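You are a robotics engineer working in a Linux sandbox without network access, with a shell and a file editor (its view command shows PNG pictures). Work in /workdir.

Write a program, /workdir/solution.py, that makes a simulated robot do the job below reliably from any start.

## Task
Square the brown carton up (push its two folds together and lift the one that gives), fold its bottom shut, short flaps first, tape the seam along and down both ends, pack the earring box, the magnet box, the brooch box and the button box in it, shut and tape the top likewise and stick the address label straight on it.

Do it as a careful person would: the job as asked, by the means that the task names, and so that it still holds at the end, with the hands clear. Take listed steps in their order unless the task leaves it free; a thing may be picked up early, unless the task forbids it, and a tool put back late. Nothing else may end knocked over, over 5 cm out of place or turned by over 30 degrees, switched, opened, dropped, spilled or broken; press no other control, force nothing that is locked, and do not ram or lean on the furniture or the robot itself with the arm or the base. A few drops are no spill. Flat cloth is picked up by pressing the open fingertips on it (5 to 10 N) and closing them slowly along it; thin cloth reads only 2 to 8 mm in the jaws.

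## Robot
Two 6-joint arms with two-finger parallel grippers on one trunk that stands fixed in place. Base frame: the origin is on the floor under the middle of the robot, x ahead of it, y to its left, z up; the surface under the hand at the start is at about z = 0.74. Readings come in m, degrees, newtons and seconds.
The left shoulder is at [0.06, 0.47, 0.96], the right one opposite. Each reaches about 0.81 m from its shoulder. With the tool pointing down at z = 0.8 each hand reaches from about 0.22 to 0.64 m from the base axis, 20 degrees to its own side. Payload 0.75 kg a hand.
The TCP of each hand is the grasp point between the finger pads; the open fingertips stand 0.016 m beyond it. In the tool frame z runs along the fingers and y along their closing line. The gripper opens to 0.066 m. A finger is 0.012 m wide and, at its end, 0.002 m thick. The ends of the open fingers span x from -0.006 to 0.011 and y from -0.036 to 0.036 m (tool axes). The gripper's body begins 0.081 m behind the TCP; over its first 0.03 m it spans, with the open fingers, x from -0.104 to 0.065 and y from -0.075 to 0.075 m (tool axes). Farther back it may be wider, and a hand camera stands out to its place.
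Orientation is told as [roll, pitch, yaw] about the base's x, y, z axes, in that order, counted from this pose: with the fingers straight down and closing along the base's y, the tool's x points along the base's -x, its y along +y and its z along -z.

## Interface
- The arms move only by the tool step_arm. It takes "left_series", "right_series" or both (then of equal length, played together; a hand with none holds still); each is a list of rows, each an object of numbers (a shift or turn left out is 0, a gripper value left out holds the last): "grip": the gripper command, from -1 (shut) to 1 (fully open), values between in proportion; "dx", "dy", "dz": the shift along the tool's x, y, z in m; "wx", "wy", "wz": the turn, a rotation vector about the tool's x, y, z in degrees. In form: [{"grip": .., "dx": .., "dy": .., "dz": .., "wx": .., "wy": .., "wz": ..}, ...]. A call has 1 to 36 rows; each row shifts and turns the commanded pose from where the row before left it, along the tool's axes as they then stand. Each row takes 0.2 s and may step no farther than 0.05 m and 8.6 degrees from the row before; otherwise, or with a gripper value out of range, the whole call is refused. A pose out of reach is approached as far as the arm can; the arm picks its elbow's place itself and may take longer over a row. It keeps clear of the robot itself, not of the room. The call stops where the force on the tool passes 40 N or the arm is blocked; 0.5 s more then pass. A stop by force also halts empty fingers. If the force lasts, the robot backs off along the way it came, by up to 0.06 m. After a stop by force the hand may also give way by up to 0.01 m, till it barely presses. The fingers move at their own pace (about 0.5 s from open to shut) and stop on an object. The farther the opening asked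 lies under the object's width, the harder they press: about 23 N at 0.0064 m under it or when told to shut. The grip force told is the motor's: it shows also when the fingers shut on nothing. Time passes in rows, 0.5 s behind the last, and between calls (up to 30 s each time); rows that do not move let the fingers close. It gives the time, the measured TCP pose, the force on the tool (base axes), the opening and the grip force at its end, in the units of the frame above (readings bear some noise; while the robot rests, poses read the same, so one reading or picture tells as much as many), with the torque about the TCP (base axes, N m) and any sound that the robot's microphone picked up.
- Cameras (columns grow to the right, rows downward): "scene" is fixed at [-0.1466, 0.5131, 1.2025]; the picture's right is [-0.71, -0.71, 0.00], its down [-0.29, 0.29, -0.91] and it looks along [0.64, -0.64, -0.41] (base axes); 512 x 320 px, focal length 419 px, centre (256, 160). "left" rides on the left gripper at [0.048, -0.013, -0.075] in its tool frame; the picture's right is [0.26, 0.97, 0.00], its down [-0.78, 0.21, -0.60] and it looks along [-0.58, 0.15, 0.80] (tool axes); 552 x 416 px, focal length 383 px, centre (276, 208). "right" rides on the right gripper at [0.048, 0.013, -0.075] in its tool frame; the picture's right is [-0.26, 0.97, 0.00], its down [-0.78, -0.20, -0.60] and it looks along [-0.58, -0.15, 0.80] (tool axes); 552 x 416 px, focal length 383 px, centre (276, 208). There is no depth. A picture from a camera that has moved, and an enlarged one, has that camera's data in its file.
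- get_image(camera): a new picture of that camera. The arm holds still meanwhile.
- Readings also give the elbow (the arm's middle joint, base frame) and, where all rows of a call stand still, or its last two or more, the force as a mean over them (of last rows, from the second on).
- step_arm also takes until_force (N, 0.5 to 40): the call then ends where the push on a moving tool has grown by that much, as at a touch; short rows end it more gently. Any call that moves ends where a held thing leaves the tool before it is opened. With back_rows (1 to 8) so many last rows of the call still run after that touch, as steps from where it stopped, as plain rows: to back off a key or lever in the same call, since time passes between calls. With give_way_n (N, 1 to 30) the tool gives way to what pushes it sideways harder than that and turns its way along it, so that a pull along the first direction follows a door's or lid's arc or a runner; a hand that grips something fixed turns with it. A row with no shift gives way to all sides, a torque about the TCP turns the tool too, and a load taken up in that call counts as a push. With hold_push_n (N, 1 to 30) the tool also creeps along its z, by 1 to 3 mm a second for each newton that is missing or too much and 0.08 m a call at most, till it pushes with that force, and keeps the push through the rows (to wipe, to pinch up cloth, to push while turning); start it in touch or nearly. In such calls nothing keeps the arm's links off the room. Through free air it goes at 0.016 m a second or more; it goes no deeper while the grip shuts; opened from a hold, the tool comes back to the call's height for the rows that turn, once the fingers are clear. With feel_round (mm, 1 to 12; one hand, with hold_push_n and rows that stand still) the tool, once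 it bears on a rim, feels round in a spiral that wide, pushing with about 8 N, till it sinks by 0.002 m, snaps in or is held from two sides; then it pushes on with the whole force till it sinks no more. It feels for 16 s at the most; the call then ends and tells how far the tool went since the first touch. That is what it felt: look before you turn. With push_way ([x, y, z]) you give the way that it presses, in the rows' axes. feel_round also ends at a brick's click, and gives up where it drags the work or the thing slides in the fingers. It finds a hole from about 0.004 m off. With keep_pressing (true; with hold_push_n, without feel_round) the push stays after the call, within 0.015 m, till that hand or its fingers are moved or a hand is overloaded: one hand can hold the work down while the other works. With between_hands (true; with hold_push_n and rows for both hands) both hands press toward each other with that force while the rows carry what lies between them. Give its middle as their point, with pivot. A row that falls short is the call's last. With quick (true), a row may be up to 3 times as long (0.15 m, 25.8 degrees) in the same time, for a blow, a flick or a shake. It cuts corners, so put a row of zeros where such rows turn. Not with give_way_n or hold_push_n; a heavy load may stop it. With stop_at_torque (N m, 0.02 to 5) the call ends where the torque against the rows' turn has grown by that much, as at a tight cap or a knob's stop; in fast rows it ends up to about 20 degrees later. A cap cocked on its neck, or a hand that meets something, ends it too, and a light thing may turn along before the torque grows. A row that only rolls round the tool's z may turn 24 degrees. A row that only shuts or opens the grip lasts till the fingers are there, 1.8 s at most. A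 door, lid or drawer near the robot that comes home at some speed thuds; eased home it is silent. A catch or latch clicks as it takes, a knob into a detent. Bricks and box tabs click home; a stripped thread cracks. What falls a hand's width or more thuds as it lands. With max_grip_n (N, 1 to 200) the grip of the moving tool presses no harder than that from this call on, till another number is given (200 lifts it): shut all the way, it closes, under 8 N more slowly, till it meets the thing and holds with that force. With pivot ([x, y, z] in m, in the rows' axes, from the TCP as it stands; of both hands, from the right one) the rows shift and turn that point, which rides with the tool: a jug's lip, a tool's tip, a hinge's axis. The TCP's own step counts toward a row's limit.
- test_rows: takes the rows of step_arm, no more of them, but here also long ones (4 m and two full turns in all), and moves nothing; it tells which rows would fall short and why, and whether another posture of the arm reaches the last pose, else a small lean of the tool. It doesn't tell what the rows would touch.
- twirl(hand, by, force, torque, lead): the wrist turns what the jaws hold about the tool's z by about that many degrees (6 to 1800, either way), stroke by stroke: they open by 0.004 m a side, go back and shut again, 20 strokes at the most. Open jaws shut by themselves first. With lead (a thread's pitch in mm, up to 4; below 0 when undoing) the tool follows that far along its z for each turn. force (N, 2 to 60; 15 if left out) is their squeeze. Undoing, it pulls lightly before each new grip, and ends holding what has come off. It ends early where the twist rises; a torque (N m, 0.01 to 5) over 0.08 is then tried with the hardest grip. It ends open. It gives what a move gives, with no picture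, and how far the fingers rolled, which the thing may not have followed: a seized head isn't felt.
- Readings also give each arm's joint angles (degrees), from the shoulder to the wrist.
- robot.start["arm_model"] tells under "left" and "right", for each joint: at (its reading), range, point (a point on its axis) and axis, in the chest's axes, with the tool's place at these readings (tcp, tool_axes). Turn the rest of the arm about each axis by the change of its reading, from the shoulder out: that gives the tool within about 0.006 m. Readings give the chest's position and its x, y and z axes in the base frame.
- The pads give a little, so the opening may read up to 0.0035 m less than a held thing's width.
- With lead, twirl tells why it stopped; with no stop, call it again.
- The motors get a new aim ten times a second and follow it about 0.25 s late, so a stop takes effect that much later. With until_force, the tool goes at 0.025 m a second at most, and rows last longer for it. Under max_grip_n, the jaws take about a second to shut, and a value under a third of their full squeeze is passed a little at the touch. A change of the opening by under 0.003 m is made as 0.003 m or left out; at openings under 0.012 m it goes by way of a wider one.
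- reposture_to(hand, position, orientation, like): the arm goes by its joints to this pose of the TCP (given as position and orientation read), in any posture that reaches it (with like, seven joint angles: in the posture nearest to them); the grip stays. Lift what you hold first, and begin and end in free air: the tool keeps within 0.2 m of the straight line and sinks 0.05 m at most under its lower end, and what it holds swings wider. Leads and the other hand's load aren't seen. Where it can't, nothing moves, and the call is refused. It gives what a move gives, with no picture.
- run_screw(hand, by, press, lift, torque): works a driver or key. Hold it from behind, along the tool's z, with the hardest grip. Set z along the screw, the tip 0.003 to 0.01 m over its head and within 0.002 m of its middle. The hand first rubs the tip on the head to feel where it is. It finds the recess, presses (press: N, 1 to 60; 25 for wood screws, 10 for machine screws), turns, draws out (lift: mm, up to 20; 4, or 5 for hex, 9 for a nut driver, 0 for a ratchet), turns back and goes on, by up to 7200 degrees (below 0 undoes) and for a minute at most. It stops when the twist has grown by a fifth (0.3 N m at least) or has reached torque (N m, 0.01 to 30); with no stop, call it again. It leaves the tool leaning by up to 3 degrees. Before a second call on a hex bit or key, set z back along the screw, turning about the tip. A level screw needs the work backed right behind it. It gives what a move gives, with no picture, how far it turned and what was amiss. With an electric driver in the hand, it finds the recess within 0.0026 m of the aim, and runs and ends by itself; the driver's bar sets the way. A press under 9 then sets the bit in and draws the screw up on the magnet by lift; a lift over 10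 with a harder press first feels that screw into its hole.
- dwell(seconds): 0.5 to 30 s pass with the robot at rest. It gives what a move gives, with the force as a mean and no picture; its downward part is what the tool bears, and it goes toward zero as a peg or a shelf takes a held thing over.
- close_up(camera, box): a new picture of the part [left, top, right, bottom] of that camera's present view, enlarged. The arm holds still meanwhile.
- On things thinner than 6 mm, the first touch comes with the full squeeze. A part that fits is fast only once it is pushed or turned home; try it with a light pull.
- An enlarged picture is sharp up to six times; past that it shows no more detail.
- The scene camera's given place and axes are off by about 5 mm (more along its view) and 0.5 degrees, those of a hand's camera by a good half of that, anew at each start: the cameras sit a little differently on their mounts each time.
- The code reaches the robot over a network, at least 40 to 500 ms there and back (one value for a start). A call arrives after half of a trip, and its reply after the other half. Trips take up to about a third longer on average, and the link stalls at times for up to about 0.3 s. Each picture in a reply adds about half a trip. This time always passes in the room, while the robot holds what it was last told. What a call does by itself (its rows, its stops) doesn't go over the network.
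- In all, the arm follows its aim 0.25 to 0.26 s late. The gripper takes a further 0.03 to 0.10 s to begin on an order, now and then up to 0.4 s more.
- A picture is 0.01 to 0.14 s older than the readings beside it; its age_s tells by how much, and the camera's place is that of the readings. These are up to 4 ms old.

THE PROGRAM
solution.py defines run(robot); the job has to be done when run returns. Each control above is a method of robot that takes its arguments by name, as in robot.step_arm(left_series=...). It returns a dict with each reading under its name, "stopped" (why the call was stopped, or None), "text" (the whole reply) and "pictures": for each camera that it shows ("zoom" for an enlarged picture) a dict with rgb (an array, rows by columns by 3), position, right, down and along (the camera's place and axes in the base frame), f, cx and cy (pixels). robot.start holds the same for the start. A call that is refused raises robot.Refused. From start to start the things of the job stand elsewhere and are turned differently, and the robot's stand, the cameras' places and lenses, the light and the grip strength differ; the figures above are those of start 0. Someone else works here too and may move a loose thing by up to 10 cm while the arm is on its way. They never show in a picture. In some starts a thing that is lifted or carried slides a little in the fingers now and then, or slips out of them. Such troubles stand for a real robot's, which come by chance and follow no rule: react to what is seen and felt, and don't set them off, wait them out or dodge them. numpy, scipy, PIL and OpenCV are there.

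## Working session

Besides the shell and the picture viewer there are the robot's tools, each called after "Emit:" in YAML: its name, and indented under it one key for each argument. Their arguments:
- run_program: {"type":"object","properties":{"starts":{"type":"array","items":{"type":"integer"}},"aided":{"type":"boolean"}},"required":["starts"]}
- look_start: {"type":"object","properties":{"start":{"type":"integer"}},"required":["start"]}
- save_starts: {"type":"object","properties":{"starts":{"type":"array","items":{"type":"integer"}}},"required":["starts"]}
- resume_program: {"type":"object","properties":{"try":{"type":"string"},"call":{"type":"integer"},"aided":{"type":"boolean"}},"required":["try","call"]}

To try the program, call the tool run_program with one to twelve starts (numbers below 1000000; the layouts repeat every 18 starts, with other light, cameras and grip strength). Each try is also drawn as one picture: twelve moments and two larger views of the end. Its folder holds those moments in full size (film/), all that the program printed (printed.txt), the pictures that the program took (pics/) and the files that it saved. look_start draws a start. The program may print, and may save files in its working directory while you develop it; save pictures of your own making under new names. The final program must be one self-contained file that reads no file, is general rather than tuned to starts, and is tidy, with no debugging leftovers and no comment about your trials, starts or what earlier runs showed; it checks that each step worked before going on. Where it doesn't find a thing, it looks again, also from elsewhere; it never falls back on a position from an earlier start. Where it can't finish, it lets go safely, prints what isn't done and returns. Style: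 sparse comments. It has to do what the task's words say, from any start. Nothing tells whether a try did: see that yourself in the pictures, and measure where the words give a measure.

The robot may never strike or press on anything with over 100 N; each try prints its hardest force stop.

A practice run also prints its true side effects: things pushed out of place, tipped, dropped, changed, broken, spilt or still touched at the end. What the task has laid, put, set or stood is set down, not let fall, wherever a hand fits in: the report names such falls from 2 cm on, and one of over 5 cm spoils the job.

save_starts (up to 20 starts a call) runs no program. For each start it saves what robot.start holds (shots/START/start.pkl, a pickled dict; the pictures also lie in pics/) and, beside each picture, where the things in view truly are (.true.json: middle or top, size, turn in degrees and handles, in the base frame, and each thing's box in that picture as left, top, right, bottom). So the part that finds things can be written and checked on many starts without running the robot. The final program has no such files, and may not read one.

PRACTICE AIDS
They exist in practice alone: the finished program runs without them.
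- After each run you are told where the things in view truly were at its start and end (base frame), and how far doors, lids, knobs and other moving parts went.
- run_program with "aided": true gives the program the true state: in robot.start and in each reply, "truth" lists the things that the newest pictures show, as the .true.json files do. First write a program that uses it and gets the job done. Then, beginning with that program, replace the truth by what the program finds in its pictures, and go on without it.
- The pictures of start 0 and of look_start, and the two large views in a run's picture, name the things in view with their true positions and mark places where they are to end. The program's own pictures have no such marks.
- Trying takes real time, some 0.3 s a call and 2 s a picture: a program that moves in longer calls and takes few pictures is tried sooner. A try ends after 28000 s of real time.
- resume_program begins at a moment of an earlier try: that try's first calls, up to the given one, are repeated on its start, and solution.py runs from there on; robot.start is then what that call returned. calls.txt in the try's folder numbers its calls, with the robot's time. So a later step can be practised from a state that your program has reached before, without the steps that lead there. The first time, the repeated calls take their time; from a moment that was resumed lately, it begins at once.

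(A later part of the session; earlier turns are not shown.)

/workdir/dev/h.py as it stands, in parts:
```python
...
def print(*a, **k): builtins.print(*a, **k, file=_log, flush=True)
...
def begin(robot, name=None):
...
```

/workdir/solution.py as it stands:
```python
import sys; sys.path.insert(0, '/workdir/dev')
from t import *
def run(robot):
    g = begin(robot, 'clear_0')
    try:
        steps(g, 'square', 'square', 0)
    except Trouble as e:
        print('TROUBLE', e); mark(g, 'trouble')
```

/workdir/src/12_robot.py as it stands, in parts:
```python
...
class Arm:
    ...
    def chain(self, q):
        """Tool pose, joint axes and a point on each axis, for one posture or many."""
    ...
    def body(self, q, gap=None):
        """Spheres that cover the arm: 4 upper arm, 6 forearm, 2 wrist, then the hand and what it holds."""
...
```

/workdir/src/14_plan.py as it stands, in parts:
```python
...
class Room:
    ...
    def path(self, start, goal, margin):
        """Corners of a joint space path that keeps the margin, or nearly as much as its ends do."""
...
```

```bash
cd /workdir && for f in dev/go dev/dry dev/all dev/build.py dev/h.py dev/t.py dev/lag dev/sv dev/su dev/L; do echo "=== $f"; cat $f; done; ls dev ck
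```

```text
=== dev/go
#!/bin/bash
# go CK 'python statements'  -> writes solution.py
cat > /workdir/solution.py <<EOF
import sys; sys.path.insert(0, '/workdir/dev')
from t import *
def run(robot):
    g = begin(robot, '$1')
    try:
$(echo "$2" | sed 's/^/        /')
    except Trouble as e:
        print('TROUBLE', e); mark(g, 'trouble')
EOF
=== dev/dry
#!/bin/bash
cd /workdir/tmp; DRY=${1:-1} python3 -B -c "
import runpy; runpy.run_path('/workdir/solution.py')['run'](None); print('dry ok')" 2>&1 | tail -${2:-25} | cut -c1-220
=== dev/all
#!/usr/bin/env python3
# all [-v] layouts... : dry run of the whole job
import sys, os; os.environ['DRY']='1'; os.environ['OMP_NUM_THREADS']='1'; os.environ['OPENBLAS_NUM_THREADS']='1'; sys.path.insert(0,'/workdir/dev')
from t import *
import io, contextlib, traceback
from multiprocessing import Pool
a=sys.argv[1:]; last_='label'
if a and a[0].isalpha() or a and a[0][0].isalpha(): last_=a.pop(0)
def one(n):
    out=io.StringIO(); t0=time.time()
    with contextlib.redirect_stdout(out):
        g=begin(None,f'cal_{n}'); world(g)
        try: steps(g,'clear',last_); end='ok'
        except Trouble as e: end=str(e)
        except Exception: end=traceback.format_exc()[-600:]
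    s=out.getvalue(); open(f'/workdir/tmp/dry_{n}.txt','w').write(s)
    L=s.split('\n'); step=[l for l in L if l.startswith('==')][-1]
    return f'{n}: {step} {end} ({time.time()-t0:.0f}s)'+''.join('\n     '+l[:210] for l in [l for l in L if 'WHY' in l][-int(os.environ.get('W',2)):] if end!='ok')
with Pool(2) as p:
    for r in p.imap(one,[int(x) for x in a] or range(18)): builtins.print(r,flush=True)
=== dev/build.py
import glob,sys
src=''.join(open(f).read() for f in sorted(glob.glob('/workdir/src/*.py')))
open('/workdir/dev/m.py','w').write(src)
if len(sys.argv)>1: open('/workdir/solution.py','w').write(src)
=== dev/h.py
import re, sys, os, pickle, json, time, builtins, subprocess
sys.dont_write_bytecode = True
import glob, types
m = types.ModuleType('m'); sys.modules['m'] = m
_src = ''.join(open(f).read() for f in sorted(glob.glob('/workdir/src/*.py')))
import linecache; linecache.cache['m.py'] = (len(_src), None, _src.splitlines(True), 'm.py')
exec(compile(_src, 'm.py', 'exec'), m.__dict__)
from m import *
np.set_printoptions(precision=4, suppress=True, linewidth=200)
INRUN = '/runs/' in os.getcwd()
_log = open('log.txt', 'w') if INRUN else None
def print(*a, **k): builtins.print(*a, **k, file=_log, flush=True)
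m.print = print
_call = Rig.call
def call(s, name, **k):
    r = _call(s, name, **k); s.n = getattr(s, 'n', 0) + 1; note(s, r)
    if INRUN and name == 'step_arm' and not r.get('stopped'):
        with open('lag.txt', 'a') as f:
            for h, a in s.arms.items():
                if h + '_series' in k: f.write(' '.join(map(str, np.round(np.r_[s.n, a.side, a.inverse(a.command, a.read_q), a.read_q, a.force, r[h + '_torque'], a.drift, a.weight], 3))) + '\n')
    if r.get('stopped'): print('   STOP', s.n, r['stopped'][:150])
    extra = [l for l in r['text'].split('\n') if not l.startswith(('clock', 'left_', 'right_', 'left joints', 'right joints', 'chest', 'stops so far', 'taken', 'stopped')) and 'times; it has' not in l]
    if extra: print('   TEXT', s.n, extra)
    return r
Rig.call = call
_look = Rig.look
def look(s, name, box=None):
    v = _look(s, name, box); v.truth = {k: t for k, t in s.truth.items() if t['n'] == s.n}; v.n = s.n
    if INRUN:
        os.makedirs('v', exist_ok=True); pickle.dump(v, open(f'v/{s.n:03d}_{name}.pkl', 'wb'))
    return v
Rig.look = look
def note(s, r):
    if not hasattr(s, 'truth'): s.truth = {}
    for t in r.get('truth') or []: s.truth[t['name'].replace('brown carton ', '')] = dict(t, n=getattr(s, 'n', 0))
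def show(s, *hs):
    for h in hs or HANDS:
        a = s.arms[h]; T = a.now
        print(f"#{s.n} {h[0]} {np.round(T.p, 3)} err {np.round((T.p - a.goal.p) * 1000, 1)} {np.round(rotvec(T.R @ a.goal.R.T), 1)} F {np.round(a.force)} gap {a.gap} q {np.round(a.read_q).astype(int)}")
def state(s, tag=''):
    T = s.truth; c = T.get('brown carton')
    out = f"   {tag}#{s.n} carton {c['centre']} yaw {c['yaw']} tilt {c['tilt']}{'' if c['n'] == s.n else ' OLD'} " if c else f'   {tag}'
    for n, t in sorted(T.items(), key=lambda kv: kv[0].split()[1:] + kv[0].split()[:1]):
        if 'now' in t and t['n'] == s.n: out += ''.join(w[0] for w in n.split()[:2]) + f"={t['now']:.0f} "
    print(out)
def zoom_at(s, p, half):
    c = s.scene; u, v = c.project(p); r = c.f * half / ((p - c.pose.p) @ c.pose.R[:, 2])
    return s.look('scene', [max(0, u - 1.6 * r), max(0, v - r), min(512, u + 1.6 * r), min(320, v + r)])
class Stub: pass
Top = getattr(m, 'Job', None) or getattr(m, 'Seer', None) or Mover
def mark(s, name, **extra):
    rb = s.robot; s.robot = Stub(); s.robot.start = getattr(s, 'start0', None)
    s.extra = dict(getattr(s, 'extra', {}), **extra)
    pickle.dump(s, open(f'/workdir/ck/{name}.pkl', 'wb')); pickle.dump(s, open(f'ck_{name}.pkl', 'wb')); s.robot = rb
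    print('MARK', name, 'call', s.n, os.path.basename(os.getcwd()))
def begin(robot, name=None):
    if name:
        s = pickle.load(open(name if '/' in name else f'/workdir/ck/{name}.pkl', 'rb')); s.robot = robot; s.__class__ = Top
        if robot is None: s.robot = Stub()
        s.robot.start = s.start0
        for a in s.arms.values(): a.__dict__ = dict(Arm(a.name, s.start0['arm_model'][a.name]).__dict__, **a.__dict__)
        s.things = {**getattr(s, 'things', {}), **fixtures(s)}
        for t in s.things.values(): t.outlines = {}
    else:
        s = Top(robot); s.n = 0; s.start0 = robot.start; s.extra = {}; note(s, robot.start)
    return s
def fresh():
    st = pickle.load(open('/workdir/shots/0/start.pkl', 'rb')); rb = Stub(); rb.start = st
    s = Top(rb); s.start0 = st; s.n = 0; s.extra = {}; s.truth = {}
    return s
def last(k=1): return subprocess.getoutput(f'/workdir/dev/L {k}')
def views(run=None):
    run = run or last()
    if '/' not in run: run = '/workdir/runs/' + run
    return {int(os.path.basename(f).split('_')[0]): pickle.load(open(f, 'rb')) for f in sorted(glob.glob(run + '/v/*.pkl'))}
def sheet(ims, cols=3, scale=1.0, out='/workdir/tmp/m.png', labels=None):
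    from PIL import Image, ImageDraw
    L = []
    for i, a in enumerate(ims):
        lab = labels[i] if labels else ''
        if hasattr(a, 'rgb'): lab = lab or f'{getattr(a, "n", "")} {getattr(a, "name", "")}'; a = a.rgb
        im = Image.fromarray(a).convert('RGB'); im = im.resize((int(im.width * scale), int(im.height * scale)), Image.LANCZOS)
        ImageDraw.Draw(im).text((3, 3), lab, fill=(255, 255, 0)); L.append(im)
    w = max(i.width for i in L); rows = [L[i:i + cols] for i in range(0, len(L), cols)]; hs = [max(i.height for i in r) for r in rows]
    W = Image.new('RGB', (w * min(cols, len(L)), sum(hs)))
    for j, r in enumerate(rows):
        for i, im in enumerate(r): W.paste(im, (i * w, sum(hs[:j])))
    W.save(out)
def up(v, k):
    w = Stub(); w.rgb = cv2.resize(cv2.convertScaleAbs(v.rgb, alpha=1.25), None, fx=k, fy=k, interpolation=cv2.INTER_CUBIC); w.v = v; w.k = k; w.n = getattr(v, 'n', ''); w.name = getattr(v, 'name', '')
    return w
def line(w, P, col=(255, 0, 0), closed=False):
    P = np.asarray(P)
    if (((P - w.v.pose.p) @ w.v.pose.R[:, 2]) < 0.005).any(): return
    uv = (w.v.project(P) + 0.5) * w.k - 0.5
    cv2.polylines(w.rgb, [np.round(np.clip(uv, -9000, 9000) * 16).astype(np.int32)], closed, col, 1, cv2.LINE_AA, 4)
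def cuboid(w, T, lo, hi, col=(255, 0, 0)):
    for z in (lo[2], hi[2]): line(w, T @ np.array([[lo[0], lo[1], z], [hi[0], lo[1], z], [hi[0], hi[1], z], [lo[0], hi[1], z]]), col, True)
    for x in (lo[0], hi[0]):
        for y in (lo[1], hi[1]): line(w, T @ np.array([[x, y, lo[2]], [x, y, hi[2]]]), col)
def tpose(t): return Pose(t['centre'], turn(Z * t['yaw']))
def cam_mount(g, hand):
    a0 = Pose(g.start0[hand + '_position'], rpy(*g.start0[hand + '_orientation']))
    return a0.inv @ Camera(g.start0['pictures'][hand]).pose @ g.arms[hand].mount
def shot(g, hand, p, half):
    a = g.arms[hand]; v = Camera(g.start0['pictures'][hand]); v.pose = a.now @ cam_mount(g, hand)
    c = v.project(p); r = v.f * half / norm(p - v.pose.p)
    return g.look(hand, [max(0, c[0] - 1.33 * r), max(0, c[1] - r), min(552, c[0] + 1.33 * r), min(416, c[1] + r)])
def gaze(g, hand, R, at, dist):
    """tool pose with axes R whose camera sees `at` between the fingertips"""
    M = cam_mount(g, hand); d = unit(vec(-0.012, 0, 0.016) - M.p)
    return Pose(at - R @ (M.p + d * dist), R)
def rect(v, T, z, x0, x1, y0, y1, res=0.0005, grid=0.02):
    xs = np.arange(x0, x1, res); ys = np.arange(y1, y0, -res)
    P = np.stack([*np.meshgrid(xs, ys), np.full((len(ys), len(xs)), z)], -1)
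    uv = v.project(T @ P).astype(np.float32)
    im = cv2.remap(cv2.convertScaleAbs(v.rgb, alpha=1.25), uv[..., 0], uv[..., 1], cv2.INTER_LINEAR)
    if grid:
        for x in np.arange(np.ceil(x0 / grid), x1 / grid) * grid:
            c = int(round((x - x0) / res)); im[::3, min(c, im.shape[1] - 1)] = (0, 255, 255); cv2.putText(im, f'{x*1000:.0f}', (c + 1, 9), 0, 0.3, (255, 255, 0))
        for y in np.arange(np.ceil(y0 / grid), y1 / grid) * grid:
            c = int(round((y1 - y) / res)); im[min(c, im.shape[0] - 1), ::3] = (0, 255, 255); cv2.putText(im, f'{y*1000:.0f}', (0, c - 1), 0, 0.3, (255, 255, 0))
    return im
DRY = bool(os.environ.get('DRY'))
if DRY:
    _play = Rig.play
    def play(s, tracks, **k):
        for h, t in tracks.items():
            a = s.arms[h]; Q = np.array([a.q] + t); mg = [a.margin(q) for q in Q]; i = int(np.argmin(mg))
            jump = np.abs(np.diff(Q, axis=0)).max()
            flag = mg[i] < 3 or jump > 14 or np.abs(Q[:, 4]).min() < 8
            if flag or os.environ['DRY'] == '2': builtins.print(f"#{s.n + 1} {h[0]} n={len(t)} end {np.round(Q[-1]).astype(int)} margin {mg[i]:.0f} at {np.round(Q[i]).astype(int)} jump {jump:.0f} q5min {np.abs(Q[:, 4]).min():.0f} {'<<<' if flag else ''}")
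        return _play(s, tracks, **k)
    Rig.play = play
    def call(s, name, **k):
        s.n += 1
        for a in s.arms.values(): a.read_q = a.q - a.offset; a.read = a.forward(a.read_q)
        return dict(s.reading, stopped=None, text='', pictures={n: s.start0['pictures'][k.get('camera', 'scene')] for n in ('left', 'right', 'scene', 'zoom')})
    Rig.call = call
    _rep = Rig.reposture
    def mark(s, name, **k): pass
    def show(*a): pass
    def state(*a): pass
def why(g, hand, poses, gap=None, touch=(), instead=None, beside=()):
    a = g.arms[hand]; out = []
    for q in a.postures(poses[0]):
        qs = a.track(poses, q); c, r = a.body(qs, each(gap, hand)); worst = []
        for name, t in {**g.things, **(instead or {})}.items():
            if not t: continue
            d = Solid(t.blocks()).distance(c.reshape(-1, 3)).reshape(len(c), -1) - r
            if name in touch: d = d[:, :27]
            worst.append((round(d.min() * 1000), name, int(d.min(0).argmin()), f'{d.min(1).argmin()}/{len(qs)}'))
        o = g.arms[HANDS[1 - HANDS.index(hand)]]
        for k, oq in enumerate(beside): d = between((c, r), o.body(oq)) - 0.01; worst.append((round(d.min() * 1000), 'arm', int(d.min(0).argmin()), k))
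        k = int(np.argmin([a.margin(x) for x in qs]))
        out.append(f'm {a.margin(qs):.0f} {np.round(qs[k]).astype(int)} q5 {np.abs(qs[:, 4]).min():.0f} {min(worst)}')
    return ' | '.join(out)
def short(o): return re.sub(r'np.(?:float|int)64\(([^)]*)\)', r'\1', re.sub(r'(\.\d{3})\d+', r'\1', str(o)))
_enter = Mover.enter
def enter_(s, way, options, what, gap=None, touch=(), instead=None, beside=(), **k):
    t0 = time.process_time(); keep = Mover.choose; got = []
    def choose(*a, **kk):
        r = keep(*a, **kk); Mover.choose = keep
        if r:
            sc = {h[0]: (round(s.arms[h].margin(qs)), round(1000 * Room(s, h, touch, instead, beside).clearance(qs, each(gap, h)).min())) for h, qs in r[1].items()}
            if what != 'look' or not DRY: print(f'#{s.n} {what}:', short(r[0]), sc, f'{time.process_time() - t0:.1f}s')
        else:
            shown = 0
            for o in sorted(options, key=lambda o: o[0]):
                w = way(*o[1:])
                if w and shown < 3:
                    shown += 1
                    for h, p in w.items(): print('  WHY', what, short(o), h, why(s, h, p, gap, touch, instead, beside))
        return r
    Mover.choose = choose
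    return _enter(s, way, options, what, gap, touch, instead, beside, **k)
Mover.enter = enter_
=== dev/t.py
"""truth helpers"""
from h import *
WALLS = ['brown carton', 'right wall', 'back wall', 'left wall']; SIDES = ['front', 'right', 'back', 'left']
def true_carton(T, guess, n=None):
    T = {k: t for k, t in T.items() if n is None or t['n'] >= n}
    c = guess.at(guess.pose); pts = []
    for k in range(4):
        if WALLS[k] in T:
            pts.append((3 * k, T[WALLS[k]]['centre']))
            if k: c.angles[0] = 180 - T[WALLS[k]]['now'] if k == 2 else T[WALLS[k]]['now']
        for e, end in enumerate(('bottom', 'top')):
            t = T.get(f'{SIDES[k]} {end} flap')
            if t: pts.append((3 * k + 1 + e, t['centre'])); c.angles[1 + k + 4 * e] = t['now']
    if len(pts) < 3: return None
    L = c.at(Pose(0 * Z)).blocks(); A = np.array([L[i].pose.p for i, _ in pts]); B = np.array([p for _, p in pts])
    def res(x): return np.r_[((Pose(x[:3], turn(x[3:]) @ guess.pose.R) @ A) - B).ravel(), x[3:] * 1e-6]
    r = least_squares(res, np.r_[guess.pose.p, 0, 0, 0], x_scale=[0.01] * 3 + [3] * 3); x = r.x
    c.pose = Pose(x[:3], turn(x[3:]) @ guess.pose.R); c.miss = np.abs(r.fun).max()
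    return c
def true_thing(g, name, n=None):
    T = g.truth
    if name == 'carton': return true_carton(T, g.things.get('carton') or Carton(Pose((0.4, -0.1, 0.8), spin(2, -90) @ spin(0, 90))), n)
    t = T.get({'gun': 'red tape gun', 'feeder': 'address label', 'leaflet': 'carton leaflet'}.get(name, name))
    if not t or (n is not None and t['n'] < n): return None
    P = tpose(t)
    if name in BOXES: return box(name, P @ Pose(-Z * BOXES[name][2] / 2, spin(2, 90 * (name[:2] == 'br'))))
    if name == 'gun': return Thing(P, GUN)
    if name == 'feeder': return Thing(flat(*(P @ vec(0, 0.026, 0))[:2], t['yaw']), FEEDER)
    if name == 'leaflet': return leaflet(flat(*(P @ vec(0, -0.097, 0))[:2], t['yaw'] + 90))
def world(g, flat_carton=True):
    g.things = fixtures(g)
    for name in [*BOXES, 'gun', 'feeder', 'leaflet'] + ['carton'] * flat_carton:
        t = true_thing(g, name)
        if t: g.things[name] = t
        elif name == 'leaflet': g.things[name] = leaflet(flat(0.618 + 0.05 * (g.truth['address label']['centre'][0] > 0.61), -0.2, 0))
        else: print('no truth for', name)
    foot = g.things['leaflet'].pose
    if not hasattr(g, 'gun_home'): g.gun_home = g.things['gun'].pose
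    g.edge = 0.255 + 0.05 * (g.truth['address label']['centre'][0] > 0.61)
    g.depth = float(np.clip((foot @ vec(0, -0.13 - foot.p[1], 0))[0] - 0.19, 0.385, 0.44))
def describe(c):
    if isinstance(c, Carton): return f'{np.round(c.middle.p, 3)} yaw {c.yaw:.1f} roll {heading(c.pose.R[2, [2, 1]]):.0f} ang {np.round(c.angles).astype(int)}'
    return f'{np.round(c.pose.p, 3)} yaw {c.yaw:.1f}'
def observe(g, name, others=()):
    if DRY: return 0.0
    old = g.things[name]; n = g.n + 1
    zoom_at(g, old.middle.p if name == 'carton' else old.pose.p, 0.17); g.look('left'); g.look('right')
    new = true_thing(g, name, n)
    if new is None: print('   unseen', name); return 0.0
    if name in BOXES:
        per = 90 if name[0] == 'e' else 180; new.pose = flat(*new.pose.p[:2], old.yaw + wrap(new.yaw - old.yaw, per), new.pose.p[2])
    d = np.abs(np.vstack([b.points(1) for b in new.blocks()[::3]]) - np.vstack([b.points(1) for b in old.blocks()[::3]])).max()
    print(f'   #{g.n} {name} {describe(new)} moved {d * 1000:.0f}' + (f" tilt {g.truth[name]['tilt']}" if name in BOXES else ''))
    g.things[name] = new
    return d
if not hasattr(Seer, 'observe') or os.environ.get('TRUTH') or DRY: Seer.observe = observe
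if DRY:
    _grip = Rig.grip
    def grip(g, hand, gap, **k):
        _grip(g, hand, gap, **k); a = g.arms[hand]
        if gap == 0:
            for name, t in g.things.items():
                if name in BOXES and norm(t.pose.p - a.now.p) < 0.04: gap = BOXES[name][1]
                if name == 'gun' and norm(t.pose.p - a.now.p) < 0.08: gap = 0.0218
        a.gap = gap; return gap
    Rig.grip = grip
    def press(g, hand, pose, force, at): g.move(**{hand: pose}); return 0.0
    Job.press = press

def steps(g, first, last=None, tag=None):
    S = g.steps(); names = [n for n, _ in S]
    for name, f in S[names.index(first):names.index(last or names[-1]) + 1]:
        print('==', name, g.n); f()
        if tag is not None: mark(g, f'{name}_{tag}')
=== dev/lag
#!/usr/bin/env python3
# lag ck first last [run]: where the tips went
import sys; sys.path.insert(0,'/workdir/dev')
from h import *
g=begin(None,sys.argv[1]); run='/workdir/runs/'+sys.argv[4] if len(sys.argv)>4 else last()
for r in np.loadtxt(run+'/lag.txt'):
    if int(sys.argv[2])<=r[0]<=int(sys.argv[3]):
        a=g.left if r[1]>0 else g.right; c=a.forward(r[2:8]+a.offset)@TIP; p=a.forward(r[8:14]+a.offset)@TIP
        builtins.print(int(r[0]),a.name[0],'tip',np.round(p*1000,1),'aim-tip',np.round((c-p)*1000,1),'F',np.round(r[14:17]))
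=== dev/sv
#!/usr/bin/env python3
# sv [-r run] [-c cols] [-s scale] [n ...]   sheet of saved views (default last 6)
import sys; sys.path.insert(0,'/workdir/dev')
from h import *
a=sys.argv[1:];o={'-r':None,'-c':3,'-s':0.9}
while a and a[0] in o: o[a[0]]=a[1];a=a[2:]
V=views(o['-r']);ks=sorted(V)
sel=ks[int(a[0]):] if a and a[0][0]=='-' else ([int(x) for x in a] or ks[-6:])
print(ks[-30:]);sheet([V[k] for k in sel],int(o['-c']),float(o['-s']))
=== dev/su
#!/usr/bin/env python3
import sys; sys.path.insert(0,'/workdir/dev')
from x import *
a=sys.argv[1:];o={'-r':None,'-c':3,'-s':0.9}
while a and a[0] in o: o[a[0]]=a[1];a=a[2:]
V=views(o['-r']);ks=sorted(V)
sel=ks[int(a[0]):] if a and a[0][0]=='-' else ([int(x) for x in a] or ks[-6:])
print(ks[-30:]);sheet([cv2.convertScaleAbs(upright(V[k]),alpha=1.2) for k in sel],int(o['-c']),float(o['-s']),labels=[str(k) for k in sel])
=== dev/L
#!/bin/bash
# last run dir
ls -d /workdir/runs/* | sort -t/ -k4 -n | tail -${1:-1} | head -1
ck:
a.pkl
cal1.pkl
cal_0.pkl
cal_1.pkl
cal_10.pkl
cal_11.pkl
cal_12.pkl
cal_13.pkl
cal_14.pkl
cal_15.pkl
cal_16.pkl
cal_17.pkl
cal_2.pkl
cal_3.pkl
cal_4.pkl
cal_5.pkl
cal_6.pkl
cal_7.pkl
cal_8.pkl
cal_9.pkl
clear_0.pkl
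gun0.pkl
gun1.pkl
gun2.pkl
hand0_0.066.pkl
hand0_0.pkl
hand90_0.066.pkl
hold0.pkl
long0.pkl
raw_0.pkl
raw_1.pkl
raw_2.pkl
raw_3.pkl
raw_4.pkl
raw_5.pkl
raw_6.pkl
raw_7.pkl
raw_8.pkl
short0.pkl
short1.pkl
sq0.pkl
sq1.pkl
sq1_019.pkl
sq2.pkl
sq2_021.pkl
sq2a.pkl
sq2a_021.pkl
sq3.pkl
sq3_022.pkl
sq4.pkl
tape0.pkl
tape1.pkl
tape2.pkl
tape3.pkl
taped.pkl
trouble.pkl
up0.pkl
up1.pkl

dev:
L
__pycache__
all
ba0.py
ba1.py
base0.py
build.py
design.py
dry
go
h.py
lag
lib.py
mont.py
ov.py
plot.py
su
sv
t.py
tcal.py
top.py
x.py
```

```bash
cd /workdir && dev/go clear_0 "world(g); steps(g,'square','stand',0)" && cat solution.py
```

```text
import sys; sys.path.insert(0, '/workdir/dev')
from t import *
def run(robot):
    g = begin(robot, 'clear_0')
    try:
        world(g); steps(g,'square','stand',0)
    except Trouble as e:
        print('TROUBLE', e); mark(g, 'trouble')
```

Emit:
resume_program:
  try: "054_start0"
  call: 91
  aided: true

```text
start 0: the program ran to its end; ended at 175 s after 16 calls; force stops 0; side effects: none; picture: runs/056_start0/film.png
truly, at the start (base frame, m): brown carton middle [0.439, -0.115, 0.742], turned -90.0 degrees; earring box middle [0.343, 0.064, 0.753], turned 35.0 degrees; brown carton inside top [0.397, -0.115, 0.818], turned -90.0 degrees; magnet box middle [0.44, 0.181, 0.755], turned -123.0 degrees; brooch box middle [0.465, 0.057, 0.752], turned 2.0 degrees; button box middle [0.318, 0.231, 0.754], turned -91.0 degrees; address label middle [0.595, 0.182, 0.815], turned -108.0 degrees; brown carton back bottom flap middle [0.353, -0.265, 0.751], turned to 0.0 degrees (shut 90.0, open 0.0); brown carton front bottom flap middle [0.353, -0.115, 0.742], turned to 0.0 degrees (shut 90.0, open 0.0); brown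 carton left bottom flap middle [0.357, -0.085, 0.748], turned to 0.0 degrees (shut 90.0, open 0.0); brown carton back wall middle [0.439, -0.265, 0.751], turned to 178.0 degrees (shut 90.0, open 0.0); brown carton left wall middle [0.439, -0.085, 0.748], turned to 2.0 degrees (shut 90.0, open 0.0); brown carton right bottom flap middle [0.357, -0.295, 0.744], turned to -0.0 degrees (shut 90.0, open 0.0); brown carton back top flap middle [0.525, -0.265, 0.751], turned to 0.0 degrees (shut 90.0, open 0.0); brown carton front top flap middle [0.526, -0.115, 0.742], turned to 0.0 degrees (shut 90.0, open 0.0); brown carton left top flap middle [0.522, -0.085, 0.748], turned to 0.0 degrees (shut 90.0, open 0.0)
truly, at the end (base frame, m): brown carton middle [0.439, -0.115, 0.742], turned -90.0 degrees; earring box middle [0.388, 0.329, 0.753], turned 90.0 degrees; brown carton inside top [0.397, -0.115, 0.818], turned -90.0 degrees; brooch box middle [0.478, 0.302, 0.752], turned 178.0 degrees; button box middle [0.318, 0.231, 0.754], turned -91.0 degrees; address label middle [0.595, 0.182, 0.815], turned -108.0 degrees; brown carton front bottom flap middle [0.353, -0.115, 0.742], turned to 0.0 degrees (shut 90.0, open 0.0); brown carton left bottom flap middle [0.357, -0.085, 0.748], turned to 0.0 degrees (shut 90.0, open 0.0); brown carton right wall middle [0.439, -0.295, 0.744], turned to 2.0 degrees (shut 90.0, open 0.0); brown carton right bottom flap middle [0.357, -0.295, 0.744], turned to -0.0 degrees (shut 90.0, open 0.0); brown carton back wall middle [0.439, -0.265, 0.751], turned to 178.0 degrees (shut 90.0, open 0.0); brown carton back bottom flap middle [0.353, -0.265, 0.751], turned to 0.0 degrees (shut 90.0, open 0.0); brown carton right top flap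 middle [0.521, -0.295, 0.744], turned to -0.0 degrees (shut 90.0, open 0.0); brown carton left wall middle [0.439, -0.085, 0.748], turned to 2.0 degrees (shut 90.0, open 0.0); brown carton back top flap middle [0.525, -0.265, 0.751], turned to 0.0 degrees (shut 90.0, open 0.0); red tape gun middle [0.51, -0.553, 0.769], turned 10.0 degrees
truly, parts that move: brown carton back bottom flap turns from 90 (shut) to 0 (open) degrees: 0 at the start, 0 to 0 on the way, 0 at the end; brown carton front bottom flap turns from 90 (shut) to 0 (open) degrees: 0 at the start, 0 to 0 on the way, 0 at the end; brown carton left bottom flap turns from 90 (shut) to 0 (open) degrees: 0 at the start, 0 to 0 on the way, 0 at the end; brown carton back wall turns from 90 (shut) to 0 (open) degrees: 178 at the start, 178 to 178 on the way, 178 at the end; brown carton left wall turns from 90 (shut) to 0 (open) degrees: 2 at the start, 2 to 2 on the way, 2 at the end; brown carton right bottom flap turns from 90 (shut) to 0 (open) degrees: -0 at the start, -0 to -0 on the way, -0 at the end; brown carton back top flap turns from 90 (shut) to 0 (open) degrees: 0 at the start, 0 to 0 on the way, 0 at the end; brown carton front top flap turns from 90 (shut) to 0 (open) degrees: 0 at the start, 0 to 0 on the way, 0 at the end
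```

```bash
cd /workdir && cat $(dev/L)/log.txt | cut -c1-250; tail -5 $(dev/L)/printed.txt; tail -20 $(dev/L)/calls.txt | cut -c1-120
```

```text
== square 91
#91 lift a fold: [-0.01, 20] {'l': (10, 8), 'r': (35, 29)} 0.0s
   #101 carton [ 0.439 -0.19   0.746] yaw -90.0 roll 90 ang [2 0 0 0 0 0 0 0 0] moved 0
   TEXT 106 ["left hand out of reach, approached as far as the arm can: row 3 (row 3: the arm would meet the robot's body; short by 0.006 m and 0.0 degrees)"]
TROUBLE a move stopped short: out of reach
MARK trouble call 107 056_start0
88 146.3 s step_arm
89 146.5 s close_up
90 146.9 s get_image
91 147.3 s get_image
92 150.7 s step_arm
93 159.2 s step_arm
94 161.2 s step_arm
95 162.8 s step_arm
96 164.3 s reposture_to
97 165.4 s reposture_to
98 167.7 s step_arm
99 167.9 s close_up
100 168.3 s get_image
101 168.7 s get_image
102 170.0 s step_arm
103 170.9 s step_arm
104 171.9 s step_arm
105 172.8 s step_arm
106 174.1 s step_arm
107 175.1 s reposture_to
```

```bash
cd /workdir && dev/lag clear_0 100 107; ls $(dev/L) $(dev/L)/film; cat > tmp/a.py <<'E'
import sys; sys.path.insert(0,'/workdir/dev')
from t import *
g=begin(None,'trouble'); a=g.left
print(a.q, a.read_q, a.offset, a.now.p, a.read.p)
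c,r=a.body(a.read_q)
for i,(p,rr) in enumerate(zip(c,r)): print(i,p,rr, round(p[0]-rr,3))
E
python3 tmp/a.py
```

```text
102 l tip [ 309.8 -117.8  781.4] aim-tip [-0.1 -2.8  8.9] F [-3.  9.  2.]
102 r tip [ 418.9 -365.9  797.9] aim-tip [5.  0.4 2.8] F [-6.  3.  3.]
103 l tip [ 308.4 -112.5  774.2] aim-tip [ 1.  -6.5 28.2] F [  5. -16.  -5.]
104 l tip [ 307.3 -112.   774.8] aim-tip [ 1.3 -7.2 31.1] F [  4. -17.  -5.]
105 l tip [ 307.1 -112.4  775.8] aim-tip [ 1.2 -7.5 32.7] F [  4. -11.  -6.]
105 r tip [ 418.7 -364.   797.7] aim-tip [3.9 1.  2.7] F [-5. -0.  4.]
106 l tip [ 307.5 -113.   770.4] aim-tip [ -1.7  -1.  -21. ] F [1. 2. 2.]
/workdir/runs/056_start0:
calls.txt
ck_trouble.pkl
film
film.png
lag.txt
log.txt
pics
printed.txt
solution.py
v

/workdir/runs/056_start0/film:
00_147s.png
01_147s.png
02_159s.png
03_159s.png
04_159s.png
05_159s.png
06_168s.png
07_168s.png
08_168s.png
09_168s.png
10_175s.png
11_175s.png
[-72.4437  51.5819  67.2713  27.4683  36.207    3.2118] [-74.5951  52.2198  66.9958  30.4834  35.0611   3.9434] [ 2.1144 -0.5806  0.4617 -3.2609  1.0508 -0.3687] [ 0.2995 -0.1096  0.7831] [ 0.2836 -0.1221  0.7836]
0 [0.0964 0.338  1.0282] 0.042 0.054
1 [0.1085 0.294  1.0509] 0.042 0.066
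2 [0.1206 0.25   1.0736] 0.042 0.079
3 [0.1327 0.206  1.0963] 0.042 0.091
4 [0.1443 0.1639 1.0719] 0.036 0.108
5 [0.1559 0.1219 1.0475] 0.036 0.12
6 [0.1675 0.0798 1.0231] 0.036 0.132
7 [0.1791 0.0377 0.9987] 0.036 0.143
8 [ 0.1907 -0.0044  0.9743] 0.036 0.155
9 [ 0.2023 -0.0464  0.9499] 0.036 0.166
10 [ 0.2186 -0.0616  0.9167] 0.034 0.185
11 [ 0.234  -0.0759  0.8851] 0.034 0.2
12 [ 0.248  -0.0426  0.8358] 0.021 0.227
13 [ 0.1897 -0.1043  0.827 ] 0.014 0.176
14 [ 0.2123 -0.1062  0.8389] 0.014 0.198
15 [ 0.2349 -0.108   0.8508] 0.014 0.221
16 [ 0.2575 -0.1099  0.8627] 0.014 0.243
17 [ 0.2801 -0.1118  0.8746] 0.014 0.266
18 [ 0.3026 -0.1137  0.8865] 0.014 0.289
19 [ 0.1963 -0.0784  0.8185] 0.014 0.182
20 [ 0.2189 -0.0803  0.8304] 0.014 0.205
21 [ 0.2415 -0.0822  0.8423] 0.014 0.228
22 [ 0.2641 -0.0841  0.8542] 0.014 0.25
23 [ 0.2867 -0.086   0.8661] 0.014 0.273
24 [ 0.3093 -0.0878  0.878 ] 0.014 0.295
25 [ 0.2174 -0.1542  0.9042] 0.031 0.186
26 [ 0.2181 -0.1125  0.9095] 0.022 0.196
27 [ 0.2901 -0.1233  0.7753] 0.007 0.283
28 [ 0.2865 -0.1187  0.7895] 0.011 0.275
29 [ 0.2811 -0.1142  0.8089] 0.016 0.265
30 [ 0.2736 -0.1087  0.8327] 0.022 0.252
31 [ 0.2866 -0.123   0.7734] 0.007 0.28
32 [ 0.2776 -0.118   0.7848] 0.011 0.267
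33 [ 0.2653 -0.1129  0.8005] 0.016 0.249
34 [ 0.2506 -0.1068  0.8207] 0.022 0.229
```

View /workdir/runs/056_start0/film.png

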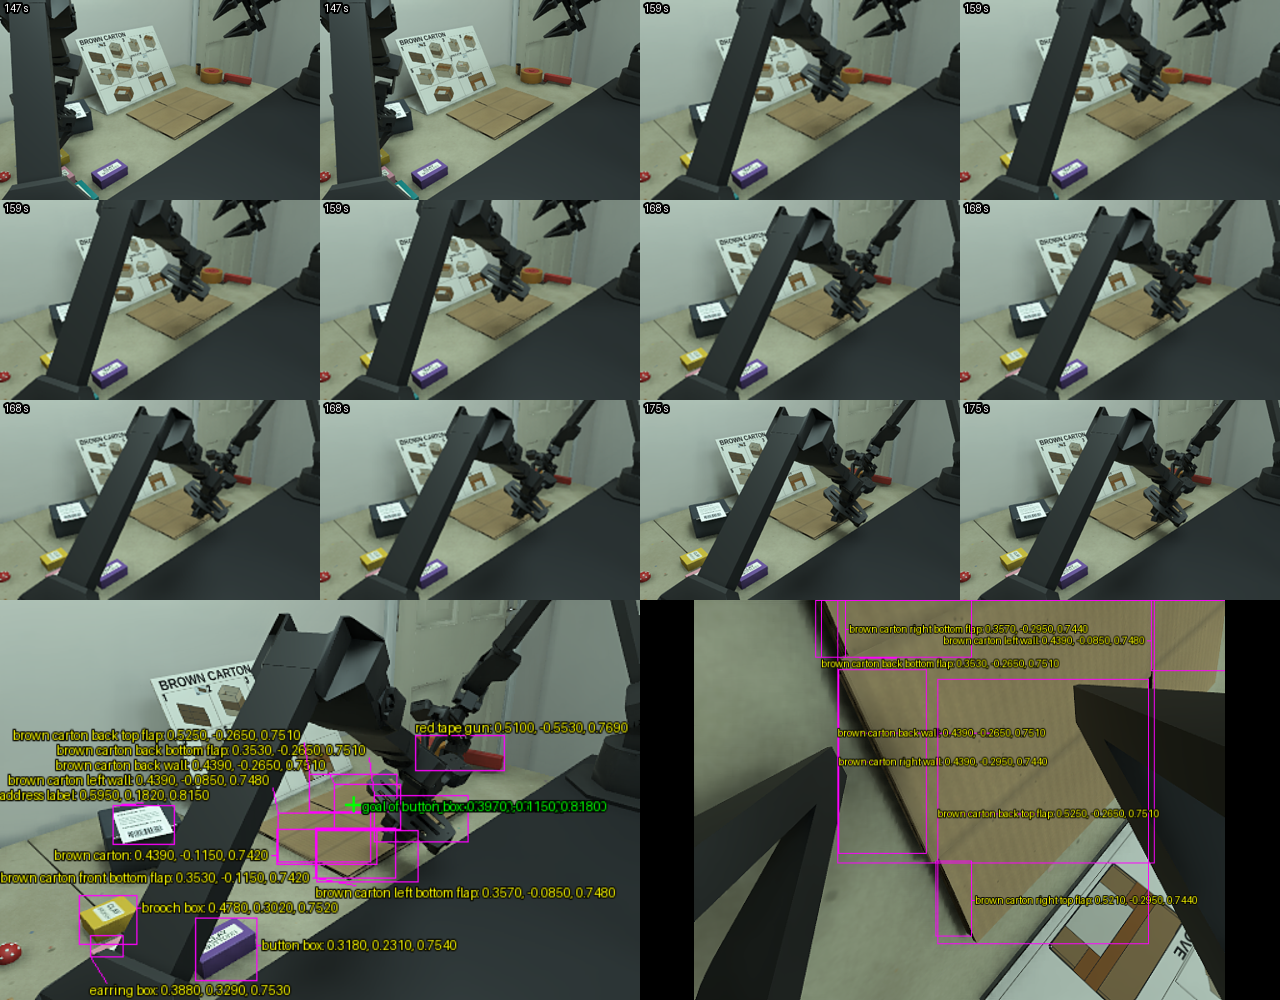

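```bash
cd /workdir && awk '$1>=92' $(dev/L)/lag.txt | python3 -c "
import sys, numpy as np
np.set_printoptions(precision=2, suppress=True, linewidth=220)
for l in sys.stdin:
    r=np.array(l.split(),float); print(int(r[0]), int(r[1]), r[2:8], r[2:8]-r[8:14], r[14:17], r[17:20], r[20:26])
"; cat $(dev/L)/printed.txt | tail -5
```

```text
92 1 [ -31.32   35.74   85.6    23.98   68.03 -127.87] [ 0.14 -2.25 -0.19  0.19 -0.34 -0.02] [-1.8  1.4 -4.9] [-0.19 -0.09 -0.05] [-1. -1. -1. -1.  1.  1.]
93 1 [-69.37  40.98  73.03  31.6   37.57  -6.62] [-0.16 -0.48 -0.1   0.44 -0.88 -0.51] [-5.4 14.7  1.3] [-0.03 -0.07 -0.07] [-1.  1. -1. -1. -1.  1.]
94 1 [-74.59  51.08  65.18  29.88  36.45   5.12] [-0.13 -0.83  0.17  0.41 -0.69 -0.32] [-3.6 16.7  2.2] [-0.19 -0.03 -0.12] [-1.  1. -1. -1. -1.  1.]
95 -1 [ 52.09 -12.97 122.87 -61.14  19.64 126.69] [-0.24  0.02 -0.83 -0.64 -0.45  0.07] [-5.4 -5.2 -1.5] [-0.15  0.02 -0.29] [-1.  1. -1. -1. -1.  1.]
98 -1 [  -7.15   26.4   117.17 -126.35  -53.73  133.61] [ 0.13 -0.01 -0.92 -0.12 -0.22  0.28] [-8.3  2.   2.4] [-0.19 -0.14 -0.24] [-1.  1. -1. -1. -1.  1.]
102 1 [-74.6   51.09  65.17  29.91  36.5    5.02] [-0.07 -1.02  0.6   0.42 -0.8  -0.36] [-2.9  9.4  1.6] [-0.11 -0.04 -0.05] [-1.    1.   -1.   -0.89 -0.83  0.7 ]
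102 -1 [  -7.16   26.41  117.16 -126.37  -53.75  133.6 ] [ 0.14 -0.01 -0.9  -0.18 -0.26  0.35] [-6.4  3.1  2.8] [-0.18 -0.12 -0.21] [-1.    1.   -1.   -1.   -1.    0.98]
103 1 [-74.6   49.12  66.85  30.38  35.96   4.38] [-0.05 -2.99  0.98  0.32 -0.84 -0.27] [  4.8 -16.5  -4.7] [0.16 0.09 0.11] [-1. -1.  1.  1. -1. -1.]
104 1 [-74.6   48.62  67.12  30.01  35.9    4.92] [ 0.01 -3.21  0.81 -0.09 -0.7   0.24] [  4.3 -17.   -5.4] [ 0.1  -0.05  0.05] [-1. -1.  1. -1. -1.  1.]
105 1 [-74.6   48.38  67.12  29.8   35.9    5.1 ] [-0.03 -3.34  0.81  0.05 -0.66  0.03] [  3.6 -11.4  -6.1] [-0.19 -0.05 -0.09] [-1. -1.  1. -1. -1.  1.]
105 -1 [  -6.71   26.41  117.16 -126.57  -53.75  133.68] [ 0.28 -0.11 -0.76 -0.29 -0.18  0.27] [-5.4 -0.4  3.9] [0.13 0.12 0.09] [ 1.  1. -1. -1. -1.  1.]
106 1 [-74.7   54.46  66.8   32.3   32.86   1.72] [-0.14  2.29 -0.01  1.57 -2.29 -1.86] [0.6 2.  2.3] [-0.15  0.06 -0.04] [-1.    1.   -0.14  1.   -1.   -1.  ]
```

```bash
cd /workdir && ls runs | tail -32 | tr '\n' ' '; cat > tmp/a.py <<'E'
import sys; sys.path.insert(0,'/workdir/dev')
from t import *
g=begin(None,'cal_0')
def loads(a,q):
    tool, directions, points = a.chain(q)
    lever = lambda j, p: np.cross(p - points[j], -Z) @ directions[j]
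    hand = tool.p - 0.11 * tool.R[:, 2]
    return np.array([[lever(j,points[2]) if j<2 else 0, lever(j,points[3]) if j<3 else 0, lever(j,hand), lever(j,tool@vec(-0.05,0,-0.11))-lever(j,hand)] for j in range(6)])
rows=[]
for f in sorted(glob.glob('/workdir/runs/*/lag.txt')):
    run=f.split('/')[-2]
    try: D=np.atleast_2d(np.loadtxt(f))
    except: continue
    if D.shape[1]<27: continue
    for r in D:
        if r[26]==0 and (r[0]<=36 and run[:3] in('045','052') or run[:3] in ('054','056','053') ):
            a=g.left if r[1]>0 else g.right
            rows.append((int(run.split('start')[1]), r[1], loads(a,r[8:14]), r[2:8]-r[8:14], r[20:26], run))
print(len(rows))
for j in range(6):
    R=[r for r in rows if abs(r[4][j])>0.99]
    L=np.array([r[2][j] for r in R]); y=np.array([r[3][j] for r in R]); d=np.array([r[4][j] for r in R])
    tot=L@[0.4,0.6 if j==1 else 0.4,0.7,0]
    for nm,A in (('old',np.c_[tot,d]),('new',np.c_[tot,d,d*abs(tot)]),('full',np.c_[L,d,d*abs(tot)])):
        x=least_squares(lambda x:A@x-y,np.zeros(A.shape[1]),loss='soft_l1',f_scale=0.2).x; e=A@x-y
        print(j,nm,len(y),x,'rms',round(e.std(),3),'mad',round(np.median(abs(e))*1.48,3), 'tot',np.percentile(tot,[5,95]))
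E
python3 tmp/a.py
```

```text
041_start1 042_start1 043_start1 044_start1 045_start0 045_start1 045_start2 045_start3 045_start4 045_start5 045_start6 045_start7 045_start8 046_start1 047_start1 048_start1 049_start1 050_start1 051_start1 052_start10 052_start11 052_start12 052_start13 052_start14 052_start15 052_start16 052_start17 052_start9 053_start0 054_start0 055_start0 056_start0 300
0 old 289 [0.     0.1353] rms 0.315 mad 0.133 tot [0. 0.]
0 new 289 [0.     0.1353 0.    ] rms 0.315 mad 0.133 tot [0. 0.]
0 full 289 [0.     0.     0.     0.     0.1353 0.    ] rms 0.315 mad 0.133 tot [0. 0.]
1 old 298 [-1.8625  0.9302] rms 0.625 mad 0.252 tot [0.244 0.842]
1 new 298 [-2.0284  0.3823  1.0455] rms 0.584 mad 0.164 tot [0.244 0.842]
1 full 298 [-0.7382 -0.8282 -1.7919 -0.82    0.3504  1.0963] rms 0.582 mad 0.172 tot [0.244 0.842]
2 old 289 [-0.6907  0.3613] rms 0.479 mad 0.261 tot [0.2219 0.3646]
2 new 289 [-0.6916  0.2495  0.3691] rms 0.479 mad 0.257 tot [0.2219 0.3646]
2 full 289 [ 0.     -1.4731  0.9983 -4.2053  0.5895 -0.8509] rms 0.478 mad 0.237 tot [0.2219 0.3646]
3 old 299 [-7.2044  0.1243] rms 0.79 mad 0.189 tot [-0.0431  0.0402]
3 new 299 [-7.093   0.1072  0.6661] rms 0.791 mad 0.182 tot [-0.0431  0.0402]
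3 full 299 [  0.     -20.6883  -4.83    -0.9696   0.1071   0.876 ] rms 0.789 mad 0.192 tot [-0.0431  0.0402]
4 old 299 [-2.5238  0.1925] rms 2.367 mad 0.258 tot [-0.0285  0.0342]
4 new 299 [-1.5128  0.1426  4.389 ] rms 2.365 mad 0.247 tot [-0.0285  0.0342]
4 full 299 [  0.     -11.5637  -1.1067  -0.5115   0.1443   4.3223] rms 2.366 mad 0.256 tot [-0.0285  0.0342]
5 old 298 [0.     0.1878] rms 2.565 mad 0.284 tot [-0.  0.]
5 new 298 [0.     0.1878 0.    ] rms 2.565 mad 0.284 tot [-0.  0.]
5 full 298 [ 0.     -4.0096  0.3055 -3.3745  0.1747  0.    ] rms 2.562 mad 0.281 tot [-0.  0.]
```

```bash
cd /workdir && cat >> tmp/a.py <<'E'
print()
keys=sorted({(r[0],r[1]) for r in rows})
for j in (1,2,3,4,5,0):
    out=[];E=[]
    for k in keys:
        R=[r for r in rows if abs(r[4][j])>0.99 and (r[0],r[1])==k]
        if len(R)<5: continue
        L=np.array([r[2][j] for r in R]); y=np.array([r[3][j] for r in R]); d=np.array([r[4][j] for r in R])
        tot=L@[0.4,0.6 if j==1 else 0.4,0.7,0]
        A=np.c_[tot,d*(0.38+1.05*tot if j==1 else 1)] if j in(1,2) else np.c_[np.ones(len(y)),d]
        if j in (3,4): y=y+(7,2.5)[j-3]*tot
        x=least_squares(lambda x:A@x-y,np.zeros(A.shape[1]),loss='soft_l1',f_scale=0.2).x; e=A@x-y; E+=list(e)
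        out.append(f'{k[0]}{"lr"[k[1]<0]}({len(y)}):{x[0]:.2f},{x[1]:.2f}')
    print(j,'mad',round(np.median(np.abs(E))*1.48,3),' '.join(out))
E
python3 tmp/a.py | tail -7; wc -l runs/045*/lag.txt runs/052*/lag.txt | head -30
```

```text
4 old 299 [-2.5238  0.1925] rms 2.367 mad 0.258 tot [-0.0285  0.0342]
4 new 299 [-1.5128  0.1426  4.389 ] rms 2.365 mad 0.247 tot [-0.0285  0.0342]
4 full 299 [  0.     -11.5637  -1.1067  -0.5115   0.1443   4.3223] rms 2.366 mad 0.256 tot [-0.0285  0.0342]
5 old 298 [0.     0.1878] rms 2.565 mad 0.284 tot [-0.  0.]
5 new 298 [0.     0.1878 0.    ] rms 2.565 mad 0.284 tot [-0.  0.]
5 full 298 [ 0.     -4.0096  0.3055 -3.3745  0.1747  0.    ] rms 2.562 mad 0.281 tot [-0.  0.]

   22 runs/045_start0/lag.txt
   22 runs/045_start1/lag.txt
   22 runs/045_start2/lag.txt
   22 runs/045_start3/lag.txt
   22 runs/045_start4/lag.txt
   22 runs/045_start5/lag.txt
   22 runs/045_start6/lag.txt
   22 runs/045_start7/lag.txt
   22 runs/045_start8/lag.txt
   22 runs/052_start10/lag.txt
   22 runs/052_start11/lag.txt
   22 runs/052_start12/lag.txt
   22 runs/052_start13/lag.txt
   22 runs/052_start14/lag.txt
   22 runs/052_start15/lag.txt
   22 runs/052_start16/lag.txt
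   22 runs/052_start17/lag.txt
   22 runs/052_start9/lag.txt
  396 totalTraceback (most recent call last):
  File "/workdir/tmp/a.py", line 39, in <module>
    out.append(f'{k[0]}{"lr"[k[1]<0]}({len(y)}):{x[0]:.2f},{x[1]:.2f}')
                        ~~~~^^^^^^^^
TypeError: string indices must be integers, not 'numpy.bool'
```

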